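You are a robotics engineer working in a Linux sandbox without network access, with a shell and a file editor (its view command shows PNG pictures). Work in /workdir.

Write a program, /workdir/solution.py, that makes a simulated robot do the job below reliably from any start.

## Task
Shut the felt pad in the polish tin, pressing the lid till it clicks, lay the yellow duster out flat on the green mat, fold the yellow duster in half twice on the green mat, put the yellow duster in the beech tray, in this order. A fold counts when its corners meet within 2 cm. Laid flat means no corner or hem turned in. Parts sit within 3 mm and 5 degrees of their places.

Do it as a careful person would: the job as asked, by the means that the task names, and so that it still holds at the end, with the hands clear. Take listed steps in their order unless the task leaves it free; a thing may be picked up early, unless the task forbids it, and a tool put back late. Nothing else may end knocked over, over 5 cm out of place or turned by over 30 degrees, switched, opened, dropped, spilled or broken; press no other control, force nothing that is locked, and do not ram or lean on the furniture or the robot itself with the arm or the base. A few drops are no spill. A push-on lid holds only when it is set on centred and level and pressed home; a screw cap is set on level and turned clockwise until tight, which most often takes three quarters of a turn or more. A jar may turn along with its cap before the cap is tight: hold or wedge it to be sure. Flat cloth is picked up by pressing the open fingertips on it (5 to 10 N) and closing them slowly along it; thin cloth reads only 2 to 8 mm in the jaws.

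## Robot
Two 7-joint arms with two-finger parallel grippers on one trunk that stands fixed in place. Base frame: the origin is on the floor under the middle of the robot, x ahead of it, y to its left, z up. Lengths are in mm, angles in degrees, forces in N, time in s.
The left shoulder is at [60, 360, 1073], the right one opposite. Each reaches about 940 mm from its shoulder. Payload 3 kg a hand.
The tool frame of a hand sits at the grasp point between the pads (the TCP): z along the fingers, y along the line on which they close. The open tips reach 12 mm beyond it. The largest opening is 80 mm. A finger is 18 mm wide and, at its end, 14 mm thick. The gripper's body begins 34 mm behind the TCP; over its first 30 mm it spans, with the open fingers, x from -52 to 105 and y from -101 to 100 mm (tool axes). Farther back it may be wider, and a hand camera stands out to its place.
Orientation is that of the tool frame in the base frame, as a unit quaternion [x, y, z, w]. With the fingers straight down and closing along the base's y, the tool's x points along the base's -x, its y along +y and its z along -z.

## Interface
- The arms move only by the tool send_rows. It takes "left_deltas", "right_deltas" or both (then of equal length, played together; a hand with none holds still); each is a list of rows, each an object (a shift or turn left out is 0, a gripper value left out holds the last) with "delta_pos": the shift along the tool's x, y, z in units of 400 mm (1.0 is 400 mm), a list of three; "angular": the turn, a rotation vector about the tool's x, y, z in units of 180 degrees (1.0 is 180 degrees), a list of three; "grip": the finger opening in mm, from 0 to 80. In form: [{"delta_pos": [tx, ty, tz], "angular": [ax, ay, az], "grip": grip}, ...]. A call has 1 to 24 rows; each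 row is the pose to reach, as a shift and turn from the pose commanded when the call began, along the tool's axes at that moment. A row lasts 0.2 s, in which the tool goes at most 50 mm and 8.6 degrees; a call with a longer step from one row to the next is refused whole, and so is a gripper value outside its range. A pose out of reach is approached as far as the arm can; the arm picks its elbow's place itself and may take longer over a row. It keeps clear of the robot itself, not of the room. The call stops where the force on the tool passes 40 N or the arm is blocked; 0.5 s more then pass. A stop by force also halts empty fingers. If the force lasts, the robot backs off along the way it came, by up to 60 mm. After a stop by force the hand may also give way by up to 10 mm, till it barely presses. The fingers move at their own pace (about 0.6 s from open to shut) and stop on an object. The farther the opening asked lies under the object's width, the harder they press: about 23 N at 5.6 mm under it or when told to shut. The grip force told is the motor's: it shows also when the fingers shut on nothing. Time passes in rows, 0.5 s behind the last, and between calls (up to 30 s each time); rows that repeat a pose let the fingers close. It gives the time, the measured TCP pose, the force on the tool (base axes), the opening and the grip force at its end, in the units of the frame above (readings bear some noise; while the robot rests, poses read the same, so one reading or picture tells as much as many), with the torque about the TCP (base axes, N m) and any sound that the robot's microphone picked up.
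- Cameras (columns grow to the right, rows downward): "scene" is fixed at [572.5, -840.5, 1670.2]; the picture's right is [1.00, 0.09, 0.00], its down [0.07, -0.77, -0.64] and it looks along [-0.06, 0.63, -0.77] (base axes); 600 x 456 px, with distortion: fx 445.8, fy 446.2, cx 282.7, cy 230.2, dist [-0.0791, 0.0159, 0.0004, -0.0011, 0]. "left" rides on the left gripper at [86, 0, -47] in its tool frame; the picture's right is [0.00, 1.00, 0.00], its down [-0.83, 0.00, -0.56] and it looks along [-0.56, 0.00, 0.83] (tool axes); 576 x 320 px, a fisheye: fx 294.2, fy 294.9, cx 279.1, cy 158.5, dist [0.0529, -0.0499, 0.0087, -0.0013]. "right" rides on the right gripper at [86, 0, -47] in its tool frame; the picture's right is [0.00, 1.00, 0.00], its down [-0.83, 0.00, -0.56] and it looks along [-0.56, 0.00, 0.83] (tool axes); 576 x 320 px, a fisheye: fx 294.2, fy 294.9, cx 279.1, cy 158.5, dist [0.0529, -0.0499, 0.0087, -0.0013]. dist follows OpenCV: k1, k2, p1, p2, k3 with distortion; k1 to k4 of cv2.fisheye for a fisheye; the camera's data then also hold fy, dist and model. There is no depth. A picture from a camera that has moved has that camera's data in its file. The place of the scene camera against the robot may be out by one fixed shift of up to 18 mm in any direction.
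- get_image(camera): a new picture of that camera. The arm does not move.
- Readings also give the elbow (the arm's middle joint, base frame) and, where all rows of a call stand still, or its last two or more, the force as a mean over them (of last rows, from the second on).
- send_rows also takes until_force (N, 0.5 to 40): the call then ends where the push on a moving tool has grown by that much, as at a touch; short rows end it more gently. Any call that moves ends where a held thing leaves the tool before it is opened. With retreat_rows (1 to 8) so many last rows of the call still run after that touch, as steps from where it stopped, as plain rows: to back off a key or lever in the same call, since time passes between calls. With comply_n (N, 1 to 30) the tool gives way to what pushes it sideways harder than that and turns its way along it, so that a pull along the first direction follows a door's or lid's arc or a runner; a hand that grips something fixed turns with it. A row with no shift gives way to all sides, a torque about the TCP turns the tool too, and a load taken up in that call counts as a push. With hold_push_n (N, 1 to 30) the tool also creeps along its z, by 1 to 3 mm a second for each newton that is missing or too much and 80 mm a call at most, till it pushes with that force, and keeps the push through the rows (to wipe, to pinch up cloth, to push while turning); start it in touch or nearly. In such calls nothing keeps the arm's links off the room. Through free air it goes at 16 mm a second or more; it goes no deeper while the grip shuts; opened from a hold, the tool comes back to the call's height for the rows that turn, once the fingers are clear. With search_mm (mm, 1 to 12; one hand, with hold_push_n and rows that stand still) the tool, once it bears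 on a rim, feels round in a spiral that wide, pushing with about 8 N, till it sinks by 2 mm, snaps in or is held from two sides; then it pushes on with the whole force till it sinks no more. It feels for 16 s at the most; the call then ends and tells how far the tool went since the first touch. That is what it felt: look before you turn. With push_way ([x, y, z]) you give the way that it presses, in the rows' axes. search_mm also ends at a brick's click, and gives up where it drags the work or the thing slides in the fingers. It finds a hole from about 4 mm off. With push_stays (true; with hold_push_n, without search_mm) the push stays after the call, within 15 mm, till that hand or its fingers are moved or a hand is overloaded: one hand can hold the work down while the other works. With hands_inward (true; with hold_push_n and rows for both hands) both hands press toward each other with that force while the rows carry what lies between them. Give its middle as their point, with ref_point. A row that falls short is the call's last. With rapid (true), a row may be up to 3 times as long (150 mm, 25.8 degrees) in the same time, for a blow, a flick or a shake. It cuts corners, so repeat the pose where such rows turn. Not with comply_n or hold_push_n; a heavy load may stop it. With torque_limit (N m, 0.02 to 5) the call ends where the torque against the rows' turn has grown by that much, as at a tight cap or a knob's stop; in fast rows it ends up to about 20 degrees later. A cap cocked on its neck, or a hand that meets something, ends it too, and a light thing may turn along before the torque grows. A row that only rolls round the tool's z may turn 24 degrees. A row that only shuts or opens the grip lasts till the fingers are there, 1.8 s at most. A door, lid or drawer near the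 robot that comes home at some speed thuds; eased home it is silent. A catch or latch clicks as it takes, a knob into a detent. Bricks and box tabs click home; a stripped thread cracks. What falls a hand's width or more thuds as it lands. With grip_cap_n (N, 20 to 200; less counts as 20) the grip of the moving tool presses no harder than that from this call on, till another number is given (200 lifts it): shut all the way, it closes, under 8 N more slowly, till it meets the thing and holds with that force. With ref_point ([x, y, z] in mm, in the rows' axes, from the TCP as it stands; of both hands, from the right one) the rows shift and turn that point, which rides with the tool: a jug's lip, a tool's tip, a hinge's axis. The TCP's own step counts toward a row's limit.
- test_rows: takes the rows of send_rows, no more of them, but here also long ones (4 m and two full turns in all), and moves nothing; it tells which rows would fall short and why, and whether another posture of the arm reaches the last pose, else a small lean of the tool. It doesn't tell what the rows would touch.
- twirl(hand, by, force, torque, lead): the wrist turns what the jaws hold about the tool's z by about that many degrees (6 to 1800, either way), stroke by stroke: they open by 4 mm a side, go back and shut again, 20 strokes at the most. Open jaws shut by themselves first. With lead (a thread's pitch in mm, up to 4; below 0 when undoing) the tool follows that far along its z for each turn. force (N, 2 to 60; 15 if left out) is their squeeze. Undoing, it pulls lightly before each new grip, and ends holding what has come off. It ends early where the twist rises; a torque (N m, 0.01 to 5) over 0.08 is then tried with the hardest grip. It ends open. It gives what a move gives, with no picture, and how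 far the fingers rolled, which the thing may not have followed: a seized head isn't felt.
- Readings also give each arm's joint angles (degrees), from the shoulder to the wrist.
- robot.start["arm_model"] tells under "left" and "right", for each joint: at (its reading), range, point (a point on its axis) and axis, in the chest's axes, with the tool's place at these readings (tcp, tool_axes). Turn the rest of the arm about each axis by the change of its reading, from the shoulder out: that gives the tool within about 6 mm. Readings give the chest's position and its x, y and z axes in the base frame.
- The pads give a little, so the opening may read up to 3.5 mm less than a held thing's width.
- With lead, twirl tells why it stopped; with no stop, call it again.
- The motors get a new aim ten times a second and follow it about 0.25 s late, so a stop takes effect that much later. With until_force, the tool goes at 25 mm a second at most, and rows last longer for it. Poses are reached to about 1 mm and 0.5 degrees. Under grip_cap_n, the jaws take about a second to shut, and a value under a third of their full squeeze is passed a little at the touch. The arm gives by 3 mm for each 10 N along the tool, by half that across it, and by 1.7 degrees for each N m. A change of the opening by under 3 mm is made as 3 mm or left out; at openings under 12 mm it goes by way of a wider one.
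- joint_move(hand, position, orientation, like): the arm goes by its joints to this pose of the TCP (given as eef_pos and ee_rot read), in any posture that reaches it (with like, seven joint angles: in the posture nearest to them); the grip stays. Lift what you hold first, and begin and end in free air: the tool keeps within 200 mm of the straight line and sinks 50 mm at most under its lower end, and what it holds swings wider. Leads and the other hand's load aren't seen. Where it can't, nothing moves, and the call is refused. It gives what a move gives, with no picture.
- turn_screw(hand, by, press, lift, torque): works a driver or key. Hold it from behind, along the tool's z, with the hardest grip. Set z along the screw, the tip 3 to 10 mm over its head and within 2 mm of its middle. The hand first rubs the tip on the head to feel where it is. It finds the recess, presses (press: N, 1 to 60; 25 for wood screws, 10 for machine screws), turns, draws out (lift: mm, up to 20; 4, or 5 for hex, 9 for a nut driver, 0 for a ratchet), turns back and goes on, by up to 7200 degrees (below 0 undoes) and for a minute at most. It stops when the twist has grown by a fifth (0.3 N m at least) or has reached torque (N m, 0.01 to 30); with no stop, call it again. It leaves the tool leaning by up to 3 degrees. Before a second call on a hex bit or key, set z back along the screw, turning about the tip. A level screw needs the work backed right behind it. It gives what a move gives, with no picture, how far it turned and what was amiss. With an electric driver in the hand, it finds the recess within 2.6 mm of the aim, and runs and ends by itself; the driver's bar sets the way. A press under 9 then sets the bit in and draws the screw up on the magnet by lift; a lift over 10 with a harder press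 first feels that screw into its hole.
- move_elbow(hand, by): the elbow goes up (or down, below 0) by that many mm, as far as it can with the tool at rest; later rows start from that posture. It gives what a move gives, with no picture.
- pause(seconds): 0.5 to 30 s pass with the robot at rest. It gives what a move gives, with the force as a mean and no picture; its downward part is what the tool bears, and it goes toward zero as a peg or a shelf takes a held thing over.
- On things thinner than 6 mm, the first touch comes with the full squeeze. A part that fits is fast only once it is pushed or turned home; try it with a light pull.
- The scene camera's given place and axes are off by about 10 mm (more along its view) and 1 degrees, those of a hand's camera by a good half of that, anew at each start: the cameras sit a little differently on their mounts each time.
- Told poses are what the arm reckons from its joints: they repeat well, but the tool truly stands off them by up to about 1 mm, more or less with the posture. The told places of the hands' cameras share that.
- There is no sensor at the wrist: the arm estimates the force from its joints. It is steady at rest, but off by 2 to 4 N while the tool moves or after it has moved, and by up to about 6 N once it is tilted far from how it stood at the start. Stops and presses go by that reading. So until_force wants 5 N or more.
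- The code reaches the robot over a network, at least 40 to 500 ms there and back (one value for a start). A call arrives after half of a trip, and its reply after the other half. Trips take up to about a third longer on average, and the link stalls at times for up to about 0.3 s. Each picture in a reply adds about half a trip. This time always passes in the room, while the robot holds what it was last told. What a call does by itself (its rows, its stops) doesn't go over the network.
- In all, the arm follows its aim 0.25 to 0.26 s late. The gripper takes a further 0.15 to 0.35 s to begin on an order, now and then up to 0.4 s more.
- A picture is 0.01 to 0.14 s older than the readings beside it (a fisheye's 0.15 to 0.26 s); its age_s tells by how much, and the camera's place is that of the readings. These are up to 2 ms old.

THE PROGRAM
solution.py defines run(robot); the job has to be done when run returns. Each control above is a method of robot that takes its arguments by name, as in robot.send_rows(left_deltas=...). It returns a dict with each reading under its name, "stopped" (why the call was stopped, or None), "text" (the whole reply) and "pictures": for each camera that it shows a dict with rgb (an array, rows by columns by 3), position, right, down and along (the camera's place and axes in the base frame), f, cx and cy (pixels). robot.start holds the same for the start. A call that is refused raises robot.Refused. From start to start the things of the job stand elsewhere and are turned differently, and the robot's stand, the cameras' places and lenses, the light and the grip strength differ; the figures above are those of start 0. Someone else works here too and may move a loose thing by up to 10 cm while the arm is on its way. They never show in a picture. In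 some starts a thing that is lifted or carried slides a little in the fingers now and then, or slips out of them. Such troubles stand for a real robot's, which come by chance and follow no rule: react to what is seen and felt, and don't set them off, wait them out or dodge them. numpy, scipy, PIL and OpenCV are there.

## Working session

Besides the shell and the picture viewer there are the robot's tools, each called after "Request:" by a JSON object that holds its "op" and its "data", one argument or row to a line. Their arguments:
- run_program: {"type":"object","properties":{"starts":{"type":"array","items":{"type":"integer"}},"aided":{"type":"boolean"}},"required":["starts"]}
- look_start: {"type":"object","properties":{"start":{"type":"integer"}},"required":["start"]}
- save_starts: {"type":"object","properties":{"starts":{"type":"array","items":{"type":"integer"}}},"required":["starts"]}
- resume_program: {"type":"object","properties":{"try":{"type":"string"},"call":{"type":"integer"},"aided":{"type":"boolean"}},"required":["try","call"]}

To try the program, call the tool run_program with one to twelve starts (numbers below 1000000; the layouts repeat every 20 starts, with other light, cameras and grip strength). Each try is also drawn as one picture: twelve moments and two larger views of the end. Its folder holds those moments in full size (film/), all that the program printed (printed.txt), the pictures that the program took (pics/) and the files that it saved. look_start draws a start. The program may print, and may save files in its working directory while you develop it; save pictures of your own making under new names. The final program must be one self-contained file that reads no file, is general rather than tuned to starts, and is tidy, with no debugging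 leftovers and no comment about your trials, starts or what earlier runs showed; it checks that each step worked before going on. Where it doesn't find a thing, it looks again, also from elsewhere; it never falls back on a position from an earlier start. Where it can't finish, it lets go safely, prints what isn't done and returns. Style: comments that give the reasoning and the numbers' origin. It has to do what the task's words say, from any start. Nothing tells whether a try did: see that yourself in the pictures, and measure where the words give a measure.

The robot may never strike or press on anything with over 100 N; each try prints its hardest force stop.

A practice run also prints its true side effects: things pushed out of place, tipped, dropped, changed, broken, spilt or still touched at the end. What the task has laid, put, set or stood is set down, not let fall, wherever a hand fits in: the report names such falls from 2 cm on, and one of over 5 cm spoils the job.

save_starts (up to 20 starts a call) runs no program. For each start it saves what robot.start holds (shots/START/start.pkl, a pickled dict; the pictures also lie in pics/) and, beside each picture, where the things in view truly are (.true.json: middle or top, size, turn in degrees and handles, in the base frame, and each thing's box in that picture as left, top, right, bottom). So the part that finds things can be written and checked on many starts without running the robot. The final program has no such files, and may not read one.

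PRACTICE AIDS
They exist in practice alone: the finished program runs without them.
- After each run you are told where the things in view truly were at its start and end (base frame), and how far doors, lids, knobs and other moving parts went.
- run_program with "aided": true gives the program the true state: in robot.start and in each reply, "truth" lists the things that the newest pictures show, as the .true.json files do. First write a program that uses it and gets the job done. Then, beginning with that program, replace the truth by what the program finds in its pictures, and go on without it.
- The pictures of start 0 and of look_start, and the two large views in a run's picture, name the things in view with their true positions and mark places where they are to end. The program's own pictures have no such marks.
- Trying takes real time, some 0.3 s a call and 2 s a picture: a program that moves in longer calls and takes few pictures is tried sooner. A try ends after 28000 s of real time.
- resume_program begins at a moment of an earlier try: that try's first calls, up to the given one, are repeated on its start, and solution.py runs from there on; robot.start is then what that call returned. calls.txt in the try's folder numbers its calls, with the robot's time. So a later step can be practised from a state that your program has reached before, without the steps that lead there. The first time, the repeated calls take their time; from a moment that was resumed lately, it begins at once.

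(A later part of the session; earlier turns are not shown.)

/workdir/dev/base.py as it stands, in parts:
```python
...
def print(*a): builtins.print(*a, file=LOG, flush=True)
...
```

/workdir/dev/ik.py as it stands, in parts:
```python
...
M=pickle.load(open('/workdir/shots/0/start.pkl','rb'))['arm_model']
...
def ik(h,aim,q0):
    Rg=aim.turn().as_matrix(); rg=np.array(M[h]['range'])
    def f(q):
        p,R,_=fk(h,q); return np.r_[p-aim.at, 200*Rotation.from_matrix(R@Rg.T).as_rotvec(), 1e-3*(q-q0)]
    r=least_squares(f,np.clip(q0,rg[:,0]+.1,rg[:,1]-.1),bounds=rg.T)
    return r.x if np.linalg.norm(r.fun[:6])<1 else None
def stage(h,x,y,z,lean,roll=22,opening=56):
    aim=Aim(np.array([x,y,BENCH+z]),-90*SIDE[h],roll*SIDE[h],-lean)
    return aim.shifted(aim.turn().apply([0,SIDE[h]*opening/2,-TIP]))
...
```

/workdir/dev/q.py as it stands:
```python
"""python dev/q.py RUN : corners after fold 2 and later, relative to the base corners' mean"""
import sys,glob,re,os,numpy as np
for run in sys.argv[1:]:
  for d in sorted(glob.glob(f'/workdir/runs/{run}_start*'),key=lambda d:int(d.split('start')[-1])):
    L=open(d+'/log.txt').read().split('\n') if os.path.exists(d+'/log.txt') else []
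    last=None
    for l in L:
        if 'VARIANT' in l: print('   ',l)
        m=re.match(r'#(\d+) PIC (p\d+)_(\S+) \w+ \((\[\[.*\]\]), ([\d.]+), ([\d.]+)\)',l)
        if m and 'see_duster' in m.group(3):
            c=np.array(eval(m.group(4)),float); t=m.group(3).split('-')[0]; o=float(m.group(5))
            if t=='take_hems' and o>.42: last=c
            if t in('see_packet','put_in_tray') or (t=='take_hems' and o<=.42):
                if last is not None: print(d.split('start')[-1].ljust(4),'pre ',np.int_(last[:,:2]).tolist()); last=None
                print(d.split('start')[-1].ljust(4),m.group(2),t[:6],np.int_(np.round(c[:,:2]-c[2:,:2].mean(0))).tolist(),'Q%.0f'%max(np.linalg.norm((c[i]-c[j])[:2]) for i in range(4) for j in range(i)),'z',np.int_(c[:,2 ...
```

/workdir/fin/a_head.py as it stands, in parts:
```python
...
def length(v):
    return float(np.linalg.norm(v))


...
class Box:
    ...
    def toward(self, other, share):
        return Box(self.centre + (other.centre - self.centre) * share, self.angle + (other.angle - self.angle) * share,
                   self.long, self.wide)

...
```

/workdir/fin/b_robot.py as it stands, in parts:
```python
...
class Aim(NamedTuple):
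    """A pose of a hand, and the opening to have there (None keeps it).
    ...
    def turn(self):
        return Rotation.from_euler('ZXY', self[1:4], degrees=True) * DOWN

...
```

Request:
{"op": "run_program", "data": {
  "starts": [0,1,2,3,4,9,10,13,15,16,17,18],
  "aided": true
}}

```text
start 0: the program ran to its end; ended at 597 s after 293 calls; force stops 0; side effects: none; picture: runs/038_start0/film.png
truly, at the start (base frame, mm): polish tin middle [829.0, -361.0, 760.0], turned -110.0 degrees; felt pad middle [713.0, -320.0, 749.0], turned -162.0 degrees; red tin lid middle [707.0, -504.0, 748.0], turned 170.0 degrees; yellow duster middle [519.0, 266.0, 761.0], its own corners [[399.0, 205.0, 761.0], [348.0, 266.0, 761.0], [641.0, 329.0, 749.0], [691.0, 262.0, 761.0]], 37% lying open; green mat top [538.0, -50.0, 740.0], turned -90.0 degrees; beech tray top [441.0, -396.0, 746.0], turned -89.0 degrees; polished walnut board middle [527.0, 191.0, 750.0], turned -87.0 degrees; raised ash panel middle [563.0, 435.0, 808.0], turned -90.0 degrees; raised ash panel middle [633.0, 435.0, 808.0], turned -90.0 degrees; beech tray middle [441.0, -396.0, 753.0], turned -89.0 degrees
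truly, at the end (base frame, mm): polish tin middle [832.0, -360.0, 760.0], turned -110.0 degrees; red tin lid middle [832.0, -360.0, 778.0], turned 172.0 degrees; yellow duster middle [437.0, -418.0, 755.0], its own corners [[504.0, -490.0, 758.0], [503.0, -498.0, 755.0], [491.0, -505.0, 749.0], [484.0, -499.0, 747.0]], 24% lying open; green mat top [538.0, -50.0, 740.0], turned -90.0 degrees; beech tray top [441.0, -396.0, 746.0], turned -89.0 degrees; polished walnut board middle [527.0, 191.0, 750.0], turned -87.0 degrees; raised ash panel middle [563.0, 435.0, 808.0], turned -90.0 degrees; oak end rail middle [418.0, 410.0, 750.0], turned -91.0 degrees; raised ash panel middle [633.0, 435.0, 808.0], turned -90.0 degrees; beech tray middle [441.0, -396.0, 753.0], turned -89.0 degrees; oak double grooved rail middle [418.0, 480.0, 750.0], turned -88.0 degrees; oak end rail middle [418.0, 550.0, 750.0], turned -85.0 degrees
Done.

start 1: the program ran to its end; ended at 507 s after 342 calls; force stops 0; side effects: none; picture: runs/038_start1/film.png
truly, at the start (base frame, mm): polish tin middle [684.0, -244.0, 760.0], turned 18.0 degrees; felt pad middle [670.0, -432.0, 749.0], turned -178.0 degrees; red tin lid middle [686.0, -353.0, 748.0], turned 117.0 degrees; yellow duster middle [523.0, 222.0, 765.0], its own corners [[390.0, 195.0, 761.0], [358.0, 270.0, 761.0], [658.0, 253.0, 774.0], [687.0, 171.0, 761.0]], 37% lying open; green mat top [488.0, 0.0, 740.0], turned -90.0 degrees; beech tray top [422.0, -323.0, 746.0], turned -76.0 degrees; polished walnut board middle [523.0, 223.0, 750.0], turned -103.0 degrees; beech tray middle [422.0, -323.0, 753.0], turned -76.0 degrees; raised ash panel middle [513.0, 485.0, 808.0], turned -90.0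 degrees; raised ash panel middle [583.0, 485.0, 808.0], turned -90.0 degrees; oak end rail middle [368.0, 460.0, 750.0], turned -91.0 degrees
truly, at the end (base frame, mm): polish tin middle [684.0, -243.0, 760.0], turned 18.0 degrees; red tin lid middle [684.0, -243.0, 778.0], turned 118.0 degrees; yellow duster middle [421.0, -341.0, 753.0], its own corners [[507.0, -400.0, 752.0], [508.0, -403.0, 751.0], [500.0, -406.0, 748.0], [482.0, -404.0, 748.0]], 26% lying open; green mat top [488.0, 0.0, 740.0], turned -90.0 degrees; beech tray top [422.0, -323.0, 746.0], turned -76.0 degrees; polished walnut board middle [521.0, 249.0, 750.0], turned -97.0 degrees; raised ash panel middle [513.0, 485.0, 808.0], turned -90.0 degrees; raised ash panel middle [583.0, 485.0, 808.0], turned -90.0 degrees; oak end rail middle [368.0, 460.0, 750.0], turned -91.0 degrees; beech tray middle [422.0, -323.0, 753.0], turned -76.0 degrees; oak double grooved rail middle [368.0, 530.0, 750.0], turned -88.0 degrees; oak end rail middle [368.0, 600.0, 750.0], turned -85.0 degrees
Done.

start 2: the program ran to its end; ended at 600 s after 336 calls; force stops 0; side effects: none; picture: runs/038_start2/film.png
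truly, at the start (base frame, mm): polish tin middle [648.0, -237.0, 760.0], turned -177.0 degrees; felt pad middle [789.0, -361.0, 749.0], turned 129.0 degrees; red tin lid middle [789.0, -214.0, 748.0], turned 75.0 degrees; yellow duster middle [517.0, 312.0, 758.0], its own corners [[400.0, 253.0, 743.0], [348.0, 319.0, 741.0], [640.0, 371.0, 746.0], [684.0, 299.0, 744.0]], 36% lying open; green mat top [538.0, 0.0, 740.0], turned -90.0 degrees; beech tray top [462.0, -288.0, 746.0], turned -80.0 degrees; polished walnut board middle [607.0, 222.0, 750.0], turned -108.0 degrees; beech tray middle [462.0, -288.0, 753.0], turned -80.0 degrees; raised ash panel middle [563.0, 485.0, 808.0], turned -90.0 degrees; raised ash panel middle [633.0, 485.0, 808.0], turned -90.0 degrees; oak end rail middle [418.0, 460.0, 750.0], turned -91.0 degrees; oak double grooved rail middle [418.0, 530.0, 750.0], turned -88.0 degrees
truly, at the end (base frame, mm): polish tin middle [653.0, -237.0, 760.0], turned -179.0 degrees; red tin lid middle [653.0, -237.0, 778.0], turned 68.0 degrees; yellow duster middle [463.0, -310.0, 754.0], its own corners [[542.0, -373.0, 763.0], [540.0, -379.0, 758.0], [536.0, -384.0, 751.0], [524.0, -378.0, 747.0]], 25% lying open; green mat top [538.0, 0.0, 740.0], turned -90.0 degrees; beech tray top [463.0, -289.0, 746.0], turned -80.0 degrees; polished walnut board middle [607.0, 254.0, 750.0], turned -100.0 degrees; raised ash panel middle [563.0, 485.0, 808.0], turned -90.0 degrees; oak end rail middle [418.0, 460.0, 750.0], turned -91.0 degrees; raised ash panel middle [633.0, 485.0, 808.0], turned -90.0 degrees; beech tray middle [463.0, -289.0, 753.0], turned -80.0 degrees; oak double grooved rail middle [418.0, 530.0, 750.0], turned -88.0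 degrees; oak end rail middle [418.0, 600.0, 750.0], turned -85.0 degrees
Done.

start 3: the program ran to its end; ended at 492 s after 341 calls; force stops 0; side effects: none; picture: runs/038_start3/film.png
truly, at the start (base frame, mm): polish tin middle [797.0, -227.0, 760.0], turned -96.0 degrees; felt pad middle [684.0, -434.0, 749.0], turned 109.0 degrees; red tin lid middle [732.0, -544.0, 748.0], turned -136.0 degrees; yellow duster middle [570.0, 139.0, 765.0], its own corners [[476.0, 42.0, 761.0], [407.0, 86.0, 761.0], [665.0, 239.0, 774.0], [735.0, 188.0, 761.0]], 38% lying open; green mat top [538.0, -100.0, 740.0], turned -90.0 degrees; beech tray top [509.0, -421.0, 746.0], turned -93.0 degrees; beech tray middle [509.0, -421.0, 753.0], turned -93.0 degrees; polished walnut board middle [570.0, 139.0, 750.0], turned -69.0 degrees; oak end rail middle [418.0, 360.0, 750.0], turned -91.0 degrees
truly, at the end (base frame, mm): polish tin middle [799.0, -226.0, 760.0], turned -97.0 degrees; red tin lid middle [799.0, -226.0, 778.0], turned -142.0 degrees; yellow duster middle [405.0, -203.0, 754.0], its own corners [[458.0, -255.0, 783.0], [446.0, -258.0, 796.0], [423.0, -261.0, 802.0], [417.0, -258.0, 782.0]], 20% lying open; green mat top [538.0, -100.0, 740.0], turned -90.0 degrees; beech tray top [509.0, -421.0, 746.0], turned -93.0 degrees; raised ash panel middle [563.0, 385.0, 808.0], turned -90.0 degrees; raised ash panel middle [633.0, 385.0, 808.0], turned -90.0 degrees; oak end rail middle [418.0, 360.0, 750.0], turned -91.0 degrees; oak double grooved rail middle [418.0, 430.0, 750.0], turned -88.0 degrees; oak end rail middle [418.0, 500.0, 750.0], turned -85.0 degrees; polished walnut board middle [568.0, 166.0, 750.0], turned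 -76.0 degrees; beech tray middle [509.0, -421.0, 753.0], turned -93.0 degrees
Stopped: a place is out of reach. Not done: put it in the tray, put back what was moved aside.
Trying again: a place is out of reach.

start 4: the program ran to its end; ended at 84 s after 61 calls; force stops 0; side effects: none; picture: runs/038_start4/film.png
truly, at the start (base frame, mm): polish tin middle [816.0, -485.0, 760.0], turned -64.0 degrees; felt pad middle [892.0, -272.0, 749.0], turned 143.0 degrees; red tin lid middle [689.0, -585.0, 748.0], turned 69.0 degrees; yellow duster middle [569.0, 218.0, 755.0], its own corners [[449.0, 163.0, 741.0], [399.0, 227.0, 741.0], [692.0, 274.0, 743.0], [737.0, 204.0, 753.0]], 38% lying open; green mat top [588.0, -100.0, 740.0], turned -90.0 degrees; beech tray top [566.0, -324.0, 746.0], turned -69.0 degrees; polished walnut board middle [705.0, 117.0, 750.0], turned -109.0 degrees; raised ash panel middle [613.0, 385.0, 808.0], turned -90.0 degrees
truly, at the end (base frame, mm): polish tin middle [816.0, -485.0, 760.0], turned -64.0 degrees; felt pad middle [941.0, -289.0, 749.0], turned 145.0 degrees; red tin lid middle [689.0, -585.0, 748.0], turned 69.0 degrees; yellow duster middle [569.0, 218.0, 755.0], its own corners [[449.0, 163.0, 741.0], [399.0, 227.0, 741.0], [692.0, 274.0, 743.0], [737.0, 204.0, 753.0]], 38% lying open; green mat top [588.0, -100.0, 740.0], turned -90.0 degrees; beech tray top [566.0, -324.0, 746.0], turned -69.0 degrees; raised ash panel middle [613.0, 385.0, 808.0], turned -90.0 degrees; oak end rail middle [468.0, 360.0, 750.0], turned -91.0 degrees; oak double grooved rail middle [468.0, 430.0, 750.0], turned -88.0 degrees; raised ash panel middle [683.0, 385.0, 808.0], turned -90.0 degrees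; beech tray middle [566.0, -324.0, 753.0], turned -69.0 degrees; oak end rail middle [468.0, 500.0, 750.0], turned -85.0 degrees; polished walnut board middle [705.0, 117.0, 750.0], turned -109.0 degrees
Trying again: the pad is out of reach.
Trying again: the pad is out of reach.
Trying again: the pad is out of reach.
Stopped: the pad is out of reach. Not done: put the pad in the tin, shut the tin, clear the mat, lay the duster flat, fold it once, fold it again, put it in the tray, put back what was moved aside.

start 9: the program ran to its end; ended at 541 s after 324 calls; force stops 0; side effects: none; picture: runs/038_start9/film.png
truly, at the start (base frame, mm): polish tin middle [825.0, -203.0, 760.0], turned 124.0 degrees; felt pad middle [877.0, -328.0, 749.0], turned 42.0 degrees; red tin lid middle [808.0, -505.0, 748.0], turned -78.0 degrees; yellow duster middle [567.0, 180.0, 759.0], its own corners [[451.0, 121.0, 741.0], [397.0, 184.0, 741.0], [690.0, 242.0, 772.0], [739.0, 171.0, 761.0]], 37% lying open; green mat top [588.0, -100.0, 740.0], turned -90.0 degrees; beech tray top [521.0, -360.0, 746.0], turned -72.0 degrees; polished walnut board middle [701.0, 149.0, 750.0], turned -95.0 degrees; beech tray middle [521.0, -360.0, 753.0], turned -72.0 degrees; raised ash panel middle [613.0, 385.0, 808.0], turned -90.0 degrees; raised ash panel middle [683.0, 385.0, 808.0], turned -90.0 degrees; oak end rail middle [468.0, 360.0, 750.0], turned -91.0 degrees
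truly, at the end (base frame, mm): polish tin middle [828.0, -204.0, 760.0], turned 124.0 degrees; red tin lid middle [828.0, -204.0, 778.0], turned -75.0 degrees; yellow duster middle [524.0, -376.0, 752.0], its own corners [[616.0, -427.0, 751.0], [617.0, -429.0, 749.0], [610.0, -431.0, 749.0], [606.0, -425.0, 747.0]], 27% lying open; green mat top [588.0, -100.0, 740.0], turned -90.0 degrees; beech tray top [520.0, -363.0, 746.0], turned -72.0 degrees; raised ash panel middle [613.0, 385.0, 808.0], turned -90.0 degrees; oak end rail middle [468.0, 360.0, 750.0], turned -91.0 degrees; oak double grooved rail middle [468.0, 430.0, 750.0], turned -88.0 degrees; raised ash panel middle [683.0, 385.0, 808.0], turned -90.0 degrees; oak end rail middle [468.0, 500.0, 750.0], turned -85.0 degrees; beech tray middle [520.0, -363.0, 753.0], turned -72.0 degrees; polished walnut board middle [701.0, 149.0, 750.0], turned -95.0 degrees
Done.

start 10: the program ran to its end; ended at 571 s after 325 calls; force stops 0; side effects: none; picture: runs/038_start10/film.png
truly, at the start (base frame, mm): polish tin middle [582.0, -373.0, 760.0], turned -51.0 degrees; felt pad middle [704.0, -296.0, 749.0], turned -123.0 degrees; red tin lid middle [755.0, -384.0, 748.0], turned 90.0 degrees; yellow duster middle [467.0, 292.0, 764.0], its own corners [[344.0, 233.0, 761.0], [297.0, 298.0, 759.0], [591.0, 354.0, 770.0], [639.0, 281.0, 761.0]], 37% lying open; green mat top [488.0, 0.0, 740.0], turned -90.0 degrees; beech tray top [407.0, -306.0, 746.0], turned -89.0 degrees; beech tray middle [407.0, -306.0, 753.0], turned -89.0 degrees; polished walnut board middle [490.0, 244.0, 750.0], turned -93.0 degrees; raised ash panel middle [583.0, 485.0, 808.0], turned -90.0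 degrees; raised ash panel middle [513.0, 485.0, 808.0], turned -90.0 degrees
truly, at the end (base frame, mm): polish tin middle [581.0, -373.0, 760.0], turned -51.0 degrees; red tin lid middle [581.0, -373.0, 778.0], turned 90.0 degrees; yellow duster middle [404.0, -326.0, 754.0], its own corners [[473.0, -393.0, 762.0], [474.0, -401.0, 761.0], [469.0, -407.0, 752.0], [457.0, -404.0, 747.0]], 25% lying open; green mat top [488.0, 0.0, 740.0], turned -90.0 degrees; beech tray top [407.0, -307.0, 746.0], turned -89.0 degrees; polished walnut board middle [490.0, 244.0, 750.0], turned -93.0 degrees; raised ash panel middle [513.0, 485.0, 808.0], turned -90.0 degrees; raised ash panel middle [583.0, 485.0, 808.0], turned -90.0 degrees; oak end rail middle [368.0, 460.0, 750.0], turned -91.0 degrees; beech tray middle [407.0, -307.0, 753.0], turned -89.0 degrees; oak double grooved rail middle [368.0, 530.0, 750.0], turned -88.0 degrees; oak end rail middle [368.0, 600.0, 750.0], turned -85.0 degrees
Done.

start 13: the program ran to its end; ended at 490 s after 324 calls; force stops 0; side effects: none; picture: runs/038_start13/film.png
truly, at the start (base frame, mm): polish tin middle [580.0, -451.0, 760.0], turned 165.0 degrees; felt pad middle [788.0, -269.0, 749.0], turned -94.0 degrees; red tin lid middle [877.0, -367.0, 748.0], turned -45.0 degrees; yellow duster middle [579.0, 232.0, 765.0], its own corners [[457.0, 172.0, 761.0], [407.0, 235.0, 761.0], [701.0, 296.0, 774.0], [750.0, 225.0, 758.0]], 37% lying open; green mat top [588.0, -50.0, 740.0], turned -90.0 degrees; beech tray top [590.0, -268.0, 746.0], turned -90.0 degrees; beech tray middle [590.0, -268.0, 753.0], turned -90.0 degrees; polished walnut board middle [553.0, 268.0, 750.0], turned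 -90.0 degrees; raised ash panel middle [613.0, 435.0, 808.0], turned -90.0 degrees; raised ash panel middle [683.0, 435.0, 808.0], turned -90.0 degrees; oak end rail middle [468.0, 410.0, 750.0], turned -91.0 degrees
truly, at the end (base frame, mm): polish tin middle [579.0, -451.0, 760.0], turned 165.0 degrees; red tin lid middle [579.0, -451.0, 778.0], turned -43.0 degrees; yellow duster middle [591.0, -285.0, 752.0], its own corners [[657.0, -362.0, 753.0], [656.0, -365.0, 751.0], [647.0, -367.0, 748.0], [647.0, -361.0, 747.0]], 27% lying open; green mat top [588.0, -50.0, 740.0], turned -90.0 degrees; beech tray top [592.0, -269.0, 746.0], turned -90.0 degrees; polished walnut board middle [553.0, 268.0, 750.0], turned -90.0 degrees; raised ash panel middle [613.0, 435.0, 808.0], turned -90.0 degrees; oak end rail middle [468.0, 410.0, 750.0], turned -91.0 degrees; raised ash panel middle [683.0, 435.0, 808.0], turned -90.0 degrees; oak double grooved rail middle [468.0, 480.0, 750.0], turned -88.0 degrees; beech tray middle [592.0, -269.0, 753.0], turned -90.0 degrees; oak end rail middle [468.0, 550.0, 750.0], turned -85.0 degrees
Done.

start 15: the program ran to its end; ended at 436 s after 296 calls; force stops 0; side effects: none; picture: runs/038_start15/film.png
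truly, at the start (base frame, mm): polish tin middle [742.0, -420.0, 760.0], turned 54.0 degrees; felt pad middle [679.0, -532.0, 749.0], turned -67.0 degrees; red tin lid middle [745.0, -298.0, 748.0], turned -9.0 degrees; yellow duster middle [474.0, 195.0, 761.0], its own corners [[357.0, 127.0, 761.0], [303.0, 185.0, 761.0], [592.0, 265.0, 748.0], [645.0, 203.0, 760.0]], 37% lying open; green mat top [488.0, -100.0, 740.0], turned -90.0 degrees; beech tray top [456.0, -313.0, 746.0], turned -101.0 degrees; polished walnut board middle [459.0, 125.0, 750.0], turned -84.0 degrees; raised ash panel middle [583.0, 385.0, 808.0], turned -90.0 degrees; raised ash panel middle [513.0, 385.0, 808.0], turned -90.0 degrees; beech tray middle [456.0, -313.0, 753.0], turned -101.0 degrees; oak end rail middle [368.0, 360.0, 750.0], turned -91.0 degrees
truly, at the end (base frame, mm): polish tin middle [744.0, -421.0, 760.0], turned 55.0 degrees; red tin lid middle [744.0, -421.0, 778.0], turned -7.0 degrees; yellow duster middle [431.0, -53.0, 746.0], its own corners [[383.0, 26.0, 753.0], [396.0, 26.0, 753.0], [546.0, 20.0, 743.0], [542.0, 17.0, 741.0]], 33% lying open; green mat top [488.0, -100.0, 740.0], turned -90.0 degrees; beech tray top [456.0, -314.0, 746.0], turned -101.0 degrees; polished walnut board middle [462.0, 141.0, 750.0], turned -87.0 degrees; raised ash panel middle [513.0, 385.0, 808.0], turned -90.0 degrees; beech tray middle [456.0, -314.0, 753.0], turned -101.0 degrees; raised ash panel middle [583.0, 385.0, 808.0], turned -90.0 degrees; oak end rail middle [368.0, 360.0, 750.0], turned -91.0 degrees; oak double grooved rail middle [368.0, 430.0, 750.0], turned -88.0 degrees
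Stopped: a place is out of reach. Not done: fold it again, put it in the tray, put back what was moved aside.
Trying again: a place is out of reach.
Trying again: a place is out of reach.

start 16: the program ran to its end; ended at 504 s after 326 calls; force stops 0; side effects: none; picture: runs/038_start16/film.png
truly, at the start (base frame, mm): polish tin middle [648.0, -216.0, 760.0], turned -13.0 degrees; felt pad middle [780.0, -264.0, 749.0], turned -86.0 degrees; red tin lid middle [673.0, -340.0, 748.0], turned -44.0 degrees; yellow duster middle [518.0, 284.0, 759.0], its own corners [[402.0, 223.0, 741.0], [348.0, 290.0, 741.0], [641.0, 346.0, 773.0], [689.0, 274.0, 761.0]], 37% lying open; green mat top [538.0, 0.0, 740.0], turned -90.0 degrees; beech tray top [455.0, -246.0, 746.0], turned -99.0 degrees; beech tray middle [455.0, -246.0, 753.0], turned -99.0 degrees; polished walnut board middle [660.0, 306.0, 750.0], turned -95.0 degrees; raised ash panel middle [563.0, 485.0, 808.0], turned -90.0 degrees; raised ash panel middle [633.0, 485.0, 808.0], turned -90.0 degrees; oak end rail middle [418.0, 460.0, 750.0], turned -91.0 degrees
truly, at the end (base frame, mm): polish tin middle [649.0, -215.0, 760.0], turned -12.0 degrees; red tin lid middle [649.0, -215.0, 778.0], turned -41.0 degrees; yellow duster middle [453.0, -259.0, 752.0], its own corners [[500.0, -350.0, 752.0], [500.0, -353.0, 750.0], [496.0, -356.0, 748.0], [494.0, -348.0, 747.0]], 28% lying open; green mat top [538.0, 0.0, 740.0], turned -90.0 degrees; beech tray top [454.0, -247.0, 746.0], turned -99.0 degrees; raised ash panel middle [563.0, 485.0, 808.0], turned -90.0 degrees; oak end rail middle [418.0, 460.0, 750.0], turned -91.0 degrees; raised ash panel middle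 [633.0, 485.0, 808.0], turned -90.0 degrees; polished walnut board middle [660.0, 306.0, 750.0], turned -95.0 degrees; oak double grooved rail middle [418.0, 530.0, 750.0], turned -88.0 degrees; beech tray middle [454.0, -247.0, 753.0], turned -99.0 degrees; oak end rail middle [418.0, 600.0, 750.0], turned -85.0 degrees
Done.

start 17: the program ran to its end; ended at 149 s after 132 calls; force stops 0; side effects: none; picture: runs/038_start17/film.png
truly, at the start (base frame, mm): polish tin middle [813.0, -56.0, 760.0], turned 124.0 degrees; felt pad middle [731.0, -191.0, 749.0], turned -73.0 degrees; red tin lid middle [673.0, -357.0, 748.0], turned 119.0 degrees; yellow duster middle [568.0, 391.0, 764.0], its own corners [[447.0, 329.0, 761.0], [397.0, 391.0, 761.0], [690.0, 456.0, 773.0], [740.0, 386.0, 761.0]], 38% lying open; green mat top [588.0, 100.0, 740.0], turned -90.0 degrees; beech tray top [522.0, -141.0, 746.0], turned -108.0 degrees; polished walnut board middle [573.0, 358.0, 750.0], turned -75.0 degrees; beech tray middle [522.0, -141.0, 753.0], turned -108.0 degrees; raised ash panel middle [613.0, 585.0, 808.0], turned -90.0 degrees; raised ash panel middle [683.0, 585.0, 808.0], turned -90.0 degrees; oak end rail middle [468.0, 560.0, 750.0], turned -91.0 degrees
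truly, at the end (base frame, mm): polish tin middle [815.0, -55.0, 760.0], turned 124.0 degrees; red tin lid middle [815.0, -55.0, 778.0], turned 119.0 degrees; yellow duster middle [568.0, 391.0, 764.0], its own corners [[447.0, 329.0, 761.0], [397.0, 391.0, 761.0], [690.0, 456.0, 773.0], [740.0, 386.0, 761.0]], 38% lying open; green mat top [588.0, 100.0, 740.0], turned -90.0 degrees; beech tray top [522.0, -141.0, 746.0], turned -108.0 degrees; beech tray middle [522.0, -141.0, 753.0], turned -108.0 degrees; polished walnut board middle [573.0, 358.0, 750.0], turned -75.0 degrees; raised ash panel middle [683.0, 585.0, 808.0], turned -90.0 degrees; raised ash panel middle [613.0, 585.0, 808.0], turned -90.0 degrees
Trying again: the pad is not in the jaws.
Stopped: the board is nowhere to be seen. Not done: clear the mat, lay the duster flat, fold it once, fold it again, put it in the tray, put back what was moved aside.

start 18: the program ran to its end; ended at 553 s after 337 calls; force stops 0; side effects: none; picture: runs/038_start18/film.png
truly, at the start (base frame, mm): polish tin middle [766.0, -279.0, 760.0], turned -110.0 degrees; felt pad middle [866.0, -290.0, 749.0], turned 103.0 degrees; red tin lid middle [770.0, -467.0, 748.0], turned -6.0 degrees; yellow duster middle [572.0, 242.0, 764.0], its own corners [[452.0, 181.0, 761.0], [408.0, 244.0, 743.0], [694.0, 308.0, 773.0], [744.0, 237.0, 761.0]], 37% lying open; green mat top [588.0, -50.0, 740.0], turned -90.0 degrees; beech tray top [537.0, -312.0, 746.0], turned -89.0 degrees; polished walnut board middle [618.0, 251.0, 750.0], turned -80.0 degrees; raised ash panel middle [613.0, 435.0, 808.0], turned -90.0 degrees; raised ash panel middle [683.0, 435.0, 808.0], turned -90.0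 degrees; oak end rail middle [468.0, 410.0, 750.0], turned -91.0 degrees; oak double grooved rail middle [468.0, 480.0, 750.0], turned -88.0 degrees
truly, at the end (base frame, mm): polish tin middle [768.0, -278.0, 760.0], turned -110.0 degrees; red tin lid middle [768.0, -278.0, 778.0], turned -4.0 degrees; yellow duster middle [538.0, -336.0, 754.0], its own corners [[606.0, -410.0, 752.0], [603.0, -418.0, 754.0], [598.0, -420.0, 755.0], [591.0, -417.0, 747.0]], 25% lying open; green mat top [588.0, -50.0, 740.0], turned -90.0 degrees; beech tray top [538.0, -311.0, 746.0], turned -89.0 degrees; polished walnut board middle [618.0, 251.0, 750.0], turned -80.0 degrees; raised ash panel middle [613.0, 435.0, 808.0], turned -90.0 degrees; oak end rail middle [468.0, 410.0, 750.0], turned -91.0 degrees; raised ash panel middle [683.0, 435.0, 808.0], turned -90.0 degrees; oak double grooved rail middle [468.0, 480.0, 750.0], turned -88.0 degrees; beech tray middle [538.0, -311.0, 753.0], turned -89.0 degrees; oak end rail middle [468.0, 550.0, 750.0], turned -85.0 degrees
Done.
```

```bash
cd /workdir; python dev/rep.py 038; python dev/q.py 038; for s in 15 3; do echo; echo S$s; grep "hook\|joint_move\|fold_twice\|put_in_tray" runs/038_start$s/log.txt | grep -v PIC | sed 's/F\[[^]]*\]//g; s/right hand out of reach, approached as far as the arm can//' | cut -c1-260 | tail -$((s==15?16:13)); done
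```

```text
0    p32flat[284,410,422,0.96] p33flat[295,416,432,0.97] p34flat[305,434,432,1.0] p35flat[305,434,432,1.0] p36h[6,7] p37h[5,7] p38h[5,8] hook[2.8, 2.5] p45Q14 p47Q14 p48Q14 hook[6.9] p54Q22 
      Done.
1    p33flat[267,404,416,0.93] p34flat[267,404,416,0.93] p35flat[277,413,423,0.97] p36flat[277,413,423,0.97] p37flat[299,434,425,1.0] p38flat[299,434,425,1.0] p39flat[299,432,424,0.98] p40h[8,10] p41h[7,11] p42h[7,10] hook[2.9, 2.5] p49Q18 p51Q19 p52Q18 hook[4.7] p58Q26 
      Done.
2    p33flat[262,406,412,0.92] p34flat[276,415,424,0.98] p35flat[299,437,424,1.0] p36flat[299,437,424,1.0] p37flat[300,435,423,0.99] p38h[6,9] p39h[5,9] p40h[4,9] hook[2.6, 2.4] p47Q11 p49Q12 p50Q12 hook[4.3] p56Q20 
      Done.
3    p33flat[258,397,416,0.91] p34flat[292,413,436,0.97] p35flat[306,438,431,1.0] p36flat[304,436,430,1.0] p37h[5,8] p38h[6,8] p39h[5,8] hook[2.5, 2.4] p46Q12 p48Q13 p49Q12 hook[6.5] SHORT#308put_in_tray SHORT#309put_in_tray SHORT#310put_in_tray SHORT#311put_in_tray 
      Stopped: a place is out of reach. [put it in the tray]
4     
      Trying again: the pad is out of reach. | Trying again: the pad is out of reach. | Trying again: the pad is out of reach. | Stopped: the pad is out of reach. [put the pad in the tin]
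9    p33flat[256,396,401,0.87] p34flat[289,416,430,0.97] p35flat[305,438,428,0.99] p36flat[300,436,426,0.99] p37h[9,9] p38h[9,9] p39h[9,9] hook[2.8, 2.8] p46Q17 p48Q17 p49Q16 hook[4.5] p55Q12 
      Done.
10   p33flat[278,410,416,0.93] p34flat[298,420,435,0.99] p35flat[305,434,434,1.0] p36flat[303,432,431,0.99] p37h[3,5] p38h[3,4] p39h[4,5] hook[2.7, 2.4] p46Q16 p48Q17 p49Q14 hook[5.1] p55Q19 
      Done.
13   p34flat[274,404,409,0.91] p35flat[292,412,435,0.98] p36flat[305,437,433,1.0] p37flat[305,437,433,1.0] p38h[6,7] p39h[5,7] p40h[6,7] hook[2.6, 2.6] p47Q13 p49Q13 p50Q14 hook[4.0] p56Q10 
      Done.
15   p33flat[279,408,423,0.94] p34flat[293,417,433,1.0] p35flat[305,435,431,1.0] p36flat[301,431,430,0.99] p37h[7,5] p38h[6,4] p39h[6,4] hook[2.7, 2.7] SHORT#253fold_twice SHORT#254fold_twice SHORT#255fold_twice SHORT#259let_go/rise 
      Stopped: a place is out of reach. [fold it again]
16   p33flat[243,388,392,0.84] p34flat[297,418,435,0.97] p35flat[304,437,432,1.0] p36flat[304,437,432,1.0] p37h[6,7] p38h[6,6] p39h[6,6] p40h[5,6] hook[2.6, 2.3] p47Q10 p49Q11 p50Q10 hook[5.7] p56Q8 
      Done.
17    
      Trying again: the pad is not in the jaws. | Stopped: the board is nowhere to be seen. [clear the mat]
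18   p35flat[274,404,421,0.93] p36flat[294,415,435,0.98] p37flat[305,437,432,1.0] p38flat[305,437,432,1.0] p39h[4,8] p40h[5,8] p41h[4,8] p42h[5,8] hook[2.6, 2.4] p49Q9 p51Q9 p52Q9 hook[5.6] p58Q15 
      Done.
    VARIANT -4
0    pre  [[287, 67], [288, 72], [597, 74], [594, 67]]
0    p45 see_pa [[-10, 8], [-4, 10], [2, 4], [-2, -4]] Q14 z [8, 4, 3, 1] top 29.0
0    p48 take_h [[8, -8], [2, -10], [-2, -4], [2, 4]] Q14 z [7, 4, -1, -4] top 25.0
0    p54 see_pa [[16, 12], [16, 4], [4, -3], [-4, 3]] Q22 z [18, 15, 9, 7] top 39.0
    VARIANT -14
1    pre  [[236, 65], [239, 71], [547, 73], [542, 64]]
1    p49 see_pa [[-8, 10], [2, 12], [2, 6], [-2, -6]] Q18 z [6, 7, 2, 1] top 32.0
1    p52 take_h [[8, -11], [-2, -12], [-2, -6], [2, 6]] Q18 z [6, 6, -5, -3] top 27.0
1    p58 see_pa [[16, 2], [17, -1], [9, -3], [-9, 3]] Q26 z [12, 11, 8, 8] top 36.0
    VARIANT -4
2    pre  [[286, 70], [290, 72], [599, 75], [591, 72]]
2    p47 see_pa [[-6, 6], [-2, 8], [3, 3], [-3, -3]] Q11 z [6, 3, 2, 1] top 23.0
2    p50 take_h [[4, -6], [2, -8], [-2, -4], [2, 4]] Q12 z [5, 3, -3, -3] top 24.0
2    p56 see_pa [[14, 6], [12, 1], [6, -4], [-6, 4]] Q20 z [23, 18, 11, 7] top 42.0
    VARIANT -14
3    pre  [[285, 11], [287, 16], [598, 21], [593, 15]]
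3    p46 see_pa [[-10, 2], [-4, 5], [2, 4], [-2, -4]] Q12 z [8, 5, 2, 1] top 21.0
3    p49 take_h [[10, -3], [4, -6], [-2, -4], [2, 4]] Q12 z [7, 5, -2, -4] top 21.0
    VARIANT -14
    VARIANT -4
9    pre  [[336, 14], [342, 21], [651, 19], [644, 14]]
9    p46 see_pa [[2, 7], [4, 12], [4, 3], [-4, -3]] Q17 z [6, 4, 3, 1] top 26.0
9    p49 take_h [[0, -8], [-2, -12], [-4, -3], [4, 3]] Q16 z [6, 4, 2, 1] top 25.0
9    p55 see_pa [[8, -2], [9, -4], [1, -4], [-1, 4]] Q12 z [11, 9, 9, 7] top 38.0
    VARIANT -14
10   pre  [[236, 69], [238, 72], [546, 76], [543, 72]]
10   p46 see_pa [[-15, 5], [-4, 6], [1, 3], [-1, -3]] Q16 z [6, 5, 3, 1] top 21.0
10   p49 take_h [[13, -5], [3, -7], [-1, -3], [1, 3]] Q14 z [6, 4, -4, -4] top 21.0
10   p55 see_pa [[10, 12], [11, 4], [6, -2], [-6, 2]] Q19 z [22, 21, 12, 7] top 42.0
    VARIANT -4
13   pre  [[336, 66], [338, 72], [648, 77], [642, 73]]
13   p47 see_pa [[-3, 6], [1, 10], [3, 2], [-3, -2]] Q13 z [8, 3, 3, 1] top 40.0
13   p50 take_h [[3, -7], [-1, -10], [-3, -3], [3, 3]] Q14 z [7, 4, -1, -1] top 27.0
13   p56 see_pa [[10, 2], [8, -1], [0, -3], [0, 3]] Q10 z [13, 11, 8, 7] top 39.0
    VARIANT -4
    VARIANT -14
16   pre  [[287, 68], [290, 72], [599, 76], [595, 71]]
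16   p47 see_pa [[-6, 4], [-4, 6], [2, 4], [-2, -4]] Q10 z [7, 4, 3, 1] top 25.0
16   p50 take_h [[6, -4], [2, -6], [-2, -4], [2, 4]] Q10 z [7, 5, -1, -2] top 23.0
16   p56 see_pa [[4, 2], [4, -2], [2, -4], [-2, 4]] Q8 z [12, 10, 8, 7] top 45.0
    VARIANT -14
    VARIANT -4
18   pre  [[338, 64], [338, 69], [650, 72], [643, 69]]
18   p49 see_pa [[-6, 4], [1, 4], [2, 4], [-2, -4]] Q9 z [8, 4, 2, 1] top 29.0
18   p52 take_h [[6, -4], [-2, -5], [-2, -3], [2, 3]] Q9 z [7, 4, -2, -3] top 28.0
18   p58 see_pa [[10, 6], [10, 0], [4, -2], [-4, 2]] Q15 z [17, 18, 19, 7] top 39.0

S15
#231 t=346.3 hook/fly n=5  l [374.1, 43.5, 960.5]  o80.2 q[22, -8, 22, 145, 4, 42, -47]   
#232 joint_move left [-53, 42, 100, 141, -50, 59, -8]
#233 t=353.0 hook/fly n=11  r [373.5, -144.4, 959.9]  o30.0 q[-12, -27, 50, 155, 29, 46, -77]   
#234 joint_move right [-76, 49, 109, 152, -53, 62, -16]
#235 t=359.5 take_hems/hook n=4  l [321.6, 6.1, 833.1]  o68.0 q[-23, 31, 67, 148, -104, 30, 41] r [321.9, -103.9, 833.2]  o68.0 q[-100, -9, 137, 151, -128, -1, 76]   
#236 t=361.5 take_hems/hook n=7  l [247.8, 6.3, 749.8]  o68.0 q[-8, 45, 56, 149, -121, 43, 60] r [248.0, -102.9, 750.7]  o68.0 q[-110, -20, 164, 151, -147, 11, 111]   
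#239 t=365.2 take_hems/hook n=8  l [273.1, 5.0, 751.0]  o68.0 q[-9, 44, 55, 147, -121, 41, 57] r [273.5, -103.3, 750.6]  o68.0 q[-114, -21, 164, 148, -152, 9, 113]   
#242 t=369.3 take_hems/hook n=10  l [285.9, 6.3, 773.3]  o68.0 q[-12, 40, 58, 147, -117, 37, 53] r [285.7, -103.4, 773.4]  o68.0 q[-111, -18, 159, 149, -150, 6, 108]   
#245 t=374.1 take_hems/hook n=14 {'grip_cap_n': 40} l [256.8, 5.6, 763.2]  o2.7 q[-10, 42, 58, 149, -120, 42, 58] r [255.9, -103.4, 762.9]  o2.7 q[-108, -18, 160, 151, -147, 9, 109]   
#248 t=378.8 take_hems/hook n=13  l [340.1, 5.9, 851.6]  o2.7 q[-30, 32, 70, 147, -81, 25, 18] r [340.3, -104.0, 852.3]  o2.7 q[-99, -16, 131, 140, -136, -19, 83]   
#253 t=383.3 fold_twice n=13  l [408.8, 10.7, 854.9]  o2.7 q[-35, 45, 71, 138, -61, 35, -7] r [390.3, -99.5, 858.9]  o2.7 q[-134, -22, 164, 123, -155, -32, 100]   [': row 4 (row 4: joint 3, 6 at its end (1 is at the shoulder); short by 19.0 mm and 3.0 degree']
#254 t=384.1 fold_twice n=8  l [421.8, 9.4, 844.7]  o2.7 q[-34, 49, 69, 135, -59, 37, -11] r [392.1, -98.3, 858.0]  o2.7 q[-134, -23, 164, 122, -154, -32, 99]   [': row 1 (row 1: joint 3, 6 at its end (1 is at the shoulder); short by 18.0 mm and 2.0 degree']
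#255 t=385.0 fold_twice n=8  l [432.5, 8.0, 836.0]  o3.0 q[-32, 51, 67, 132, -57, 39, -13] r [394.0, -96.7, 856.7]  o2.7 q[-135, -23, 164, 122, -154, -32, 99]   [': row 1 (row 1: joint 3, 6 at its end (1 is at the shoulder); short by 18.0 mm and 3.0 degree']
#282 joint_move right [-52, -18, 39, 125, 5, 88, -18]

S3
#290 joint_move right [-81, 76, 105, 149, -70, 85, -20]
#291 t=429.3 take_hems/hook n=4  r [371.5, -192.6, 833.8]  o68.0 q[-103, -7, 121, 157, -106, 0, 36]   
#292 t=431.3 take_hems/hook n=7  r [298.5, -192.3, 749.6]  o68.0 q[-124, -19, 160, 154, -148, 11, 96]   
#293 t=432.0 take_hems/hook n=1  r [298.3, -192.5, 751.0]  o68.0 q[-123, -19, 160, 154, -147, 11, 95]   
#296 t=435.4 take_hems/hook n=8  r [323.4, -191.1, 759.5]  o68.0 q[-124, -19, 157, 151, -148, 7, 93]   
#299 t=438.8 take_hems/hook n=8  r [336.4, -192.6, 773.5]  o68.0 q[-121, -18, 152, 151, -146, 4, 89]   
#302 t=443.2 take_hems/hook n=14 {'grip_cap_n': 40} r [306.9, -192.3, 764.1]  o6.5 q[-121, -17, 156, 154, -146, 9, 92]   
#305 t=447.6 take_hems/hook n=13  r [390.8, -191.2, 850.7]  o6.0 q[-94, -28, 112, 139, -128, -29, 66]   
#308 t=450.0 put_in_tray n=24  r [392.5, -193.5, 882.1]  o5.4   [': row 3 (row 3: joint 5, 6 at its end (1 is at the shoulder); short by 18.0 mm and 4.0 degree']
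#309 t=451.0 put_in_tray n=15  r [400.5, -201.8, 889.1]  o5.4   [': row 2 (row 2: joint 5, 6 at its end (1 is at the shoulder); short by 12.0 mm and 8.0 degree']
#310 t=452.0 put_in_tray n=21  r [405.7, -208.9, 893.1]  o5.4   [': row 2 (row 2: joint 5, 6 at its end (1 is at the shoulder); short by 9.0 mm and 4.0 degrees']
#311 t=452.9 put_in_tray n=20  r [411.4, -214.9, 897.2]  o5.2   [': row 2 (row 2: joint 5, 6 at its end (1 is at the shoulder); short by 9.0 mm and 4.0 degrees']
#328 joint_move right [-93, 46, 105, 113, -36, 103, 24]
```

```bash
cd /workdir && cat > dev/dls.py <<'E'
exec(open('/workdir/dev/ik.py').read().split("if __name__")[0])
import re,glob
def jac(h,q):
    m=M[h]; R=np.eye(3); t=np.zeros(3); P=[];A=[]
    for a,p,ax,v in zip(m['at'],m['point'],m['axis'],q):
        p=np.array(p); ax=np.array(ax)/np.linalg.norm(ax); P.append(R@p+t); A.append(R@ax)
        r=Rotation.from_rotvec(ax*np.radians(v-a)).as_matrix(); t=R@(p-r@p)+t; R=R@r
    tcp=R@np.array(m['tcp'])+t; A=np.array(A)
    return np.vstack([np.cross(A,tcp-np.array(P)).T/1000,A.T]), tcp+[0,0,1073], R@np.array(m['tool_axes']).T
def follow(h,q,a,b,n=30,W=np.ones(7),pull=0,rest=None):
    q=np.array(q,float); rg=np.array(M[h]['range']); low=999
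    for i in range(n):
        aim=a.toward(b,(i+1)/n); Rg=aim.turn().as_matrix()
        for k in range(3):
            Jm,p,R=jac(h,q); e=np.r_[(aim.at-p)/1000,Rotation.from_matrix(Rg@R.T).as_rotvec()]
            Jw=Jm*W; inv=Jw.T@np.linalg.inv(Jw@Jw.T+1e-5*np.eye(6)); d=np.degrees(W*(inv@e))
            if pull and k==0: d+=(np.eye(7)-(W[:,None]*inv)@Jm)@(rest-q)*pull
            q=np.clip(q+d,rg[:,0],rg[:,1])
        low=min(low,q[5])
    return q,low,length(aim.at-jac(h,q)[1])
if __name__=='__main__':
  for h,q0,a,b,q1 in (('right',[-81,76,105,149,-70,85,-20],Aim(np.array([423,-232,960.]),90),stage('right',343,-192,70,0,20,68),[-103,-7,121,157,-106,0,36]),
     ('right',[-76,49,109,152,-53,62,-16],Aim(np.array([373.5,-144,960.]),90),stage('right',293,-105,70,8.4,20,68),[-100,-9,137,151,-128,-1,76]),
     ('left',[-53,42,100,141,-50,59,-8],Aim(np.array([374,43.5,960.]),-90),stage('left',293,6,70,12,20,68),[-23,31,67,148,-104,30,41]),
     ('left',[-23,31,67,148,-104,30,41],stage('left',293,6,70,12,20,68),stage('left',219,6,-12,12,20,68),[-8,45,56,149,-121,43,60]),
     ('right',[-100,-9,137,151,-128,-1,76],stage('right',293,-105,70,8.4,20,68),stage('right',219,-105,-12,8.4,20,68),[-110,-20,164,151,-147,11,111])):
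    print('true',q1,'dls',follow(h,q0,a,b))
E
python dev/dls.py; for s in 0 1 2 9 10 13 16 18; do echo S$s; grep -A1 "joint_move right" runs/038_start$s/log.txt | grep -v "^--" | sed 's/F\[[^]]*\]//g' | cut -c1-200| sed 's/.*\( r \[\)/\1/' | paste - - ; done
```

```text
true [-103, -7, 121, 157, -106, 0, 36] dls (array([ -77.,   72.,   82.,  165., -114.,   71.,    5.]), np.float64(70.87617562602603), 1.1520471117677797e-08)
true [-100, -9, 137, 151, -128, -1, 76] dls (array([ -52.,   33.,   81.,  161., -109.,   33.,   34.]), np.float64(31.15185633289627), 1.5883279726841525e-07)
true [-23, 31, 67, 148, -104, 30, 41] dls (array([ -25.,   32.,   69.,  149., -105.,   32.,   41.]), np.float64(29.306334326409342), 4.2113324132537375e-08)
true [-8, 45, 56, 149, -121, 43, 60] dls (array([  -9.,   45.,   57.,  150., -122.,   44.,   61.]), np.float64(30.268806484787465), 8.894013571226822e-10)
true [-110, -20, 164, 151, -147, 11, 111] dls (array([-111.,  -20.,  164.,  152., -149.,   12.,  113.]), np.float64(-0.8202099597346808), 4.084573179817769)
S0
#212 joint_move right [-59, 44, 98, 139, -51, 61, -16]	 r [372.5, -47.8, 832.6]  o68.3 q[-34, 34, 69, 148, -102, 33, 30]   
#268 joint_move right [-78, 49, 105, 148, -54, 63, -23]	 r [372.0, -135.6, 832.9]  o67.4 q[-53, 31, 79, 156, -98, 37, 21]   
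S1
#247 joint_move right [-64, 45, 105, 147, -51, 60, -11]	 r [319.8, -48.6, 831.8]  o68.0 q[-33, 29, 73, 153, -102, 31, 38]   
#305 joint_move right [-74, 48, 109, 151, -53, 62, -15]	 r [319.7, -92.3, 832.5]  o67.7 q[-41, 23, 79, 158, -92, 34, 31]   
S2
#240 joint_move right [-59, 44, 98, 140, -52, 61, -15]	 r [369.8, -47.6, 832.1]  o67.7 q[-34, 35, 69, 148, -102, 33, 30]   
#298 joint_move right [-70, 46, 102, 144, -53, 62, -19]	 r [370.5, -94.6, 833.0]  o67.7 q[-42, 31, 75, 152, -95, 38, 24]   
S9
#235 joint_move right [-65, 45, 96, 137, -53, 62, -24]	 r [420.7, -103.0, 833.1]  o67.8 q[-47, 39, 70, 148, -104, 33, 19]   
#287 joint_move right [-78, 62, 101, 142, -64, 75, -27]	 r [420.7, -191.0, 833.5]  o67.5 q[-70, 58, 81, 156, -107, 57, 4]   
S10
#228 joint_move right [-63, 45, 104, 146, -52, 60, -11]	 r [320.5, -45.5, 833.3]  o68.4 q[-32, 29, 72, 153, -102, 31, 38]   
#288 joint_move right [-73, 48, 108, 151, -53, 62, -14]	 r [319.6, -86.1, 833.6]  o67.8 q[-39, 23, 79, 157, -91, 34, 31]   
S13
#227 joint_move right [-53, 43, 91, 132, -51, 62, -20]	 r [421.1, -49.1, 832.7]  o68.3 q[-34, 38, 66, 142, -100, 34, 22]   
#285 joint_move right [-64, 45, 95, 136, -53, 63, -24]	 r [419.9, -97.8, 833.5]  o67.7 q[-41, 35, 71, 147, -94, 40, 17]   
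S16
#230 joint_move right [-59, 44, 98, 140, -52, 61, -15]	 r [370.7, -49.6, 832.7]  o68.1 q[-35, 35, 69, 148, -102, 33, 29]   
#289 joint_move right [-59, 44, 98, 140, -51, 60, -15]	 r [370.6, -47.3, 832.2]  o67.9 q[-29, 32, 69, 147, -90, 40, 25]   
S18
#242 joint_move right [-54, 43, 91, 132, -51, 61, -21]	 r [421.7, -50.6, 832.2]  o68.2 q[-34, 39, 66, 142, -100, 34, 22]   
#300 joint_move right [-64, 45, 96, 137, -53, 62, -24]	 r [421.7, -96.6, 832.9]  o67.6 q[-41, 36, 71, 146, -94, 40, 17]   
```

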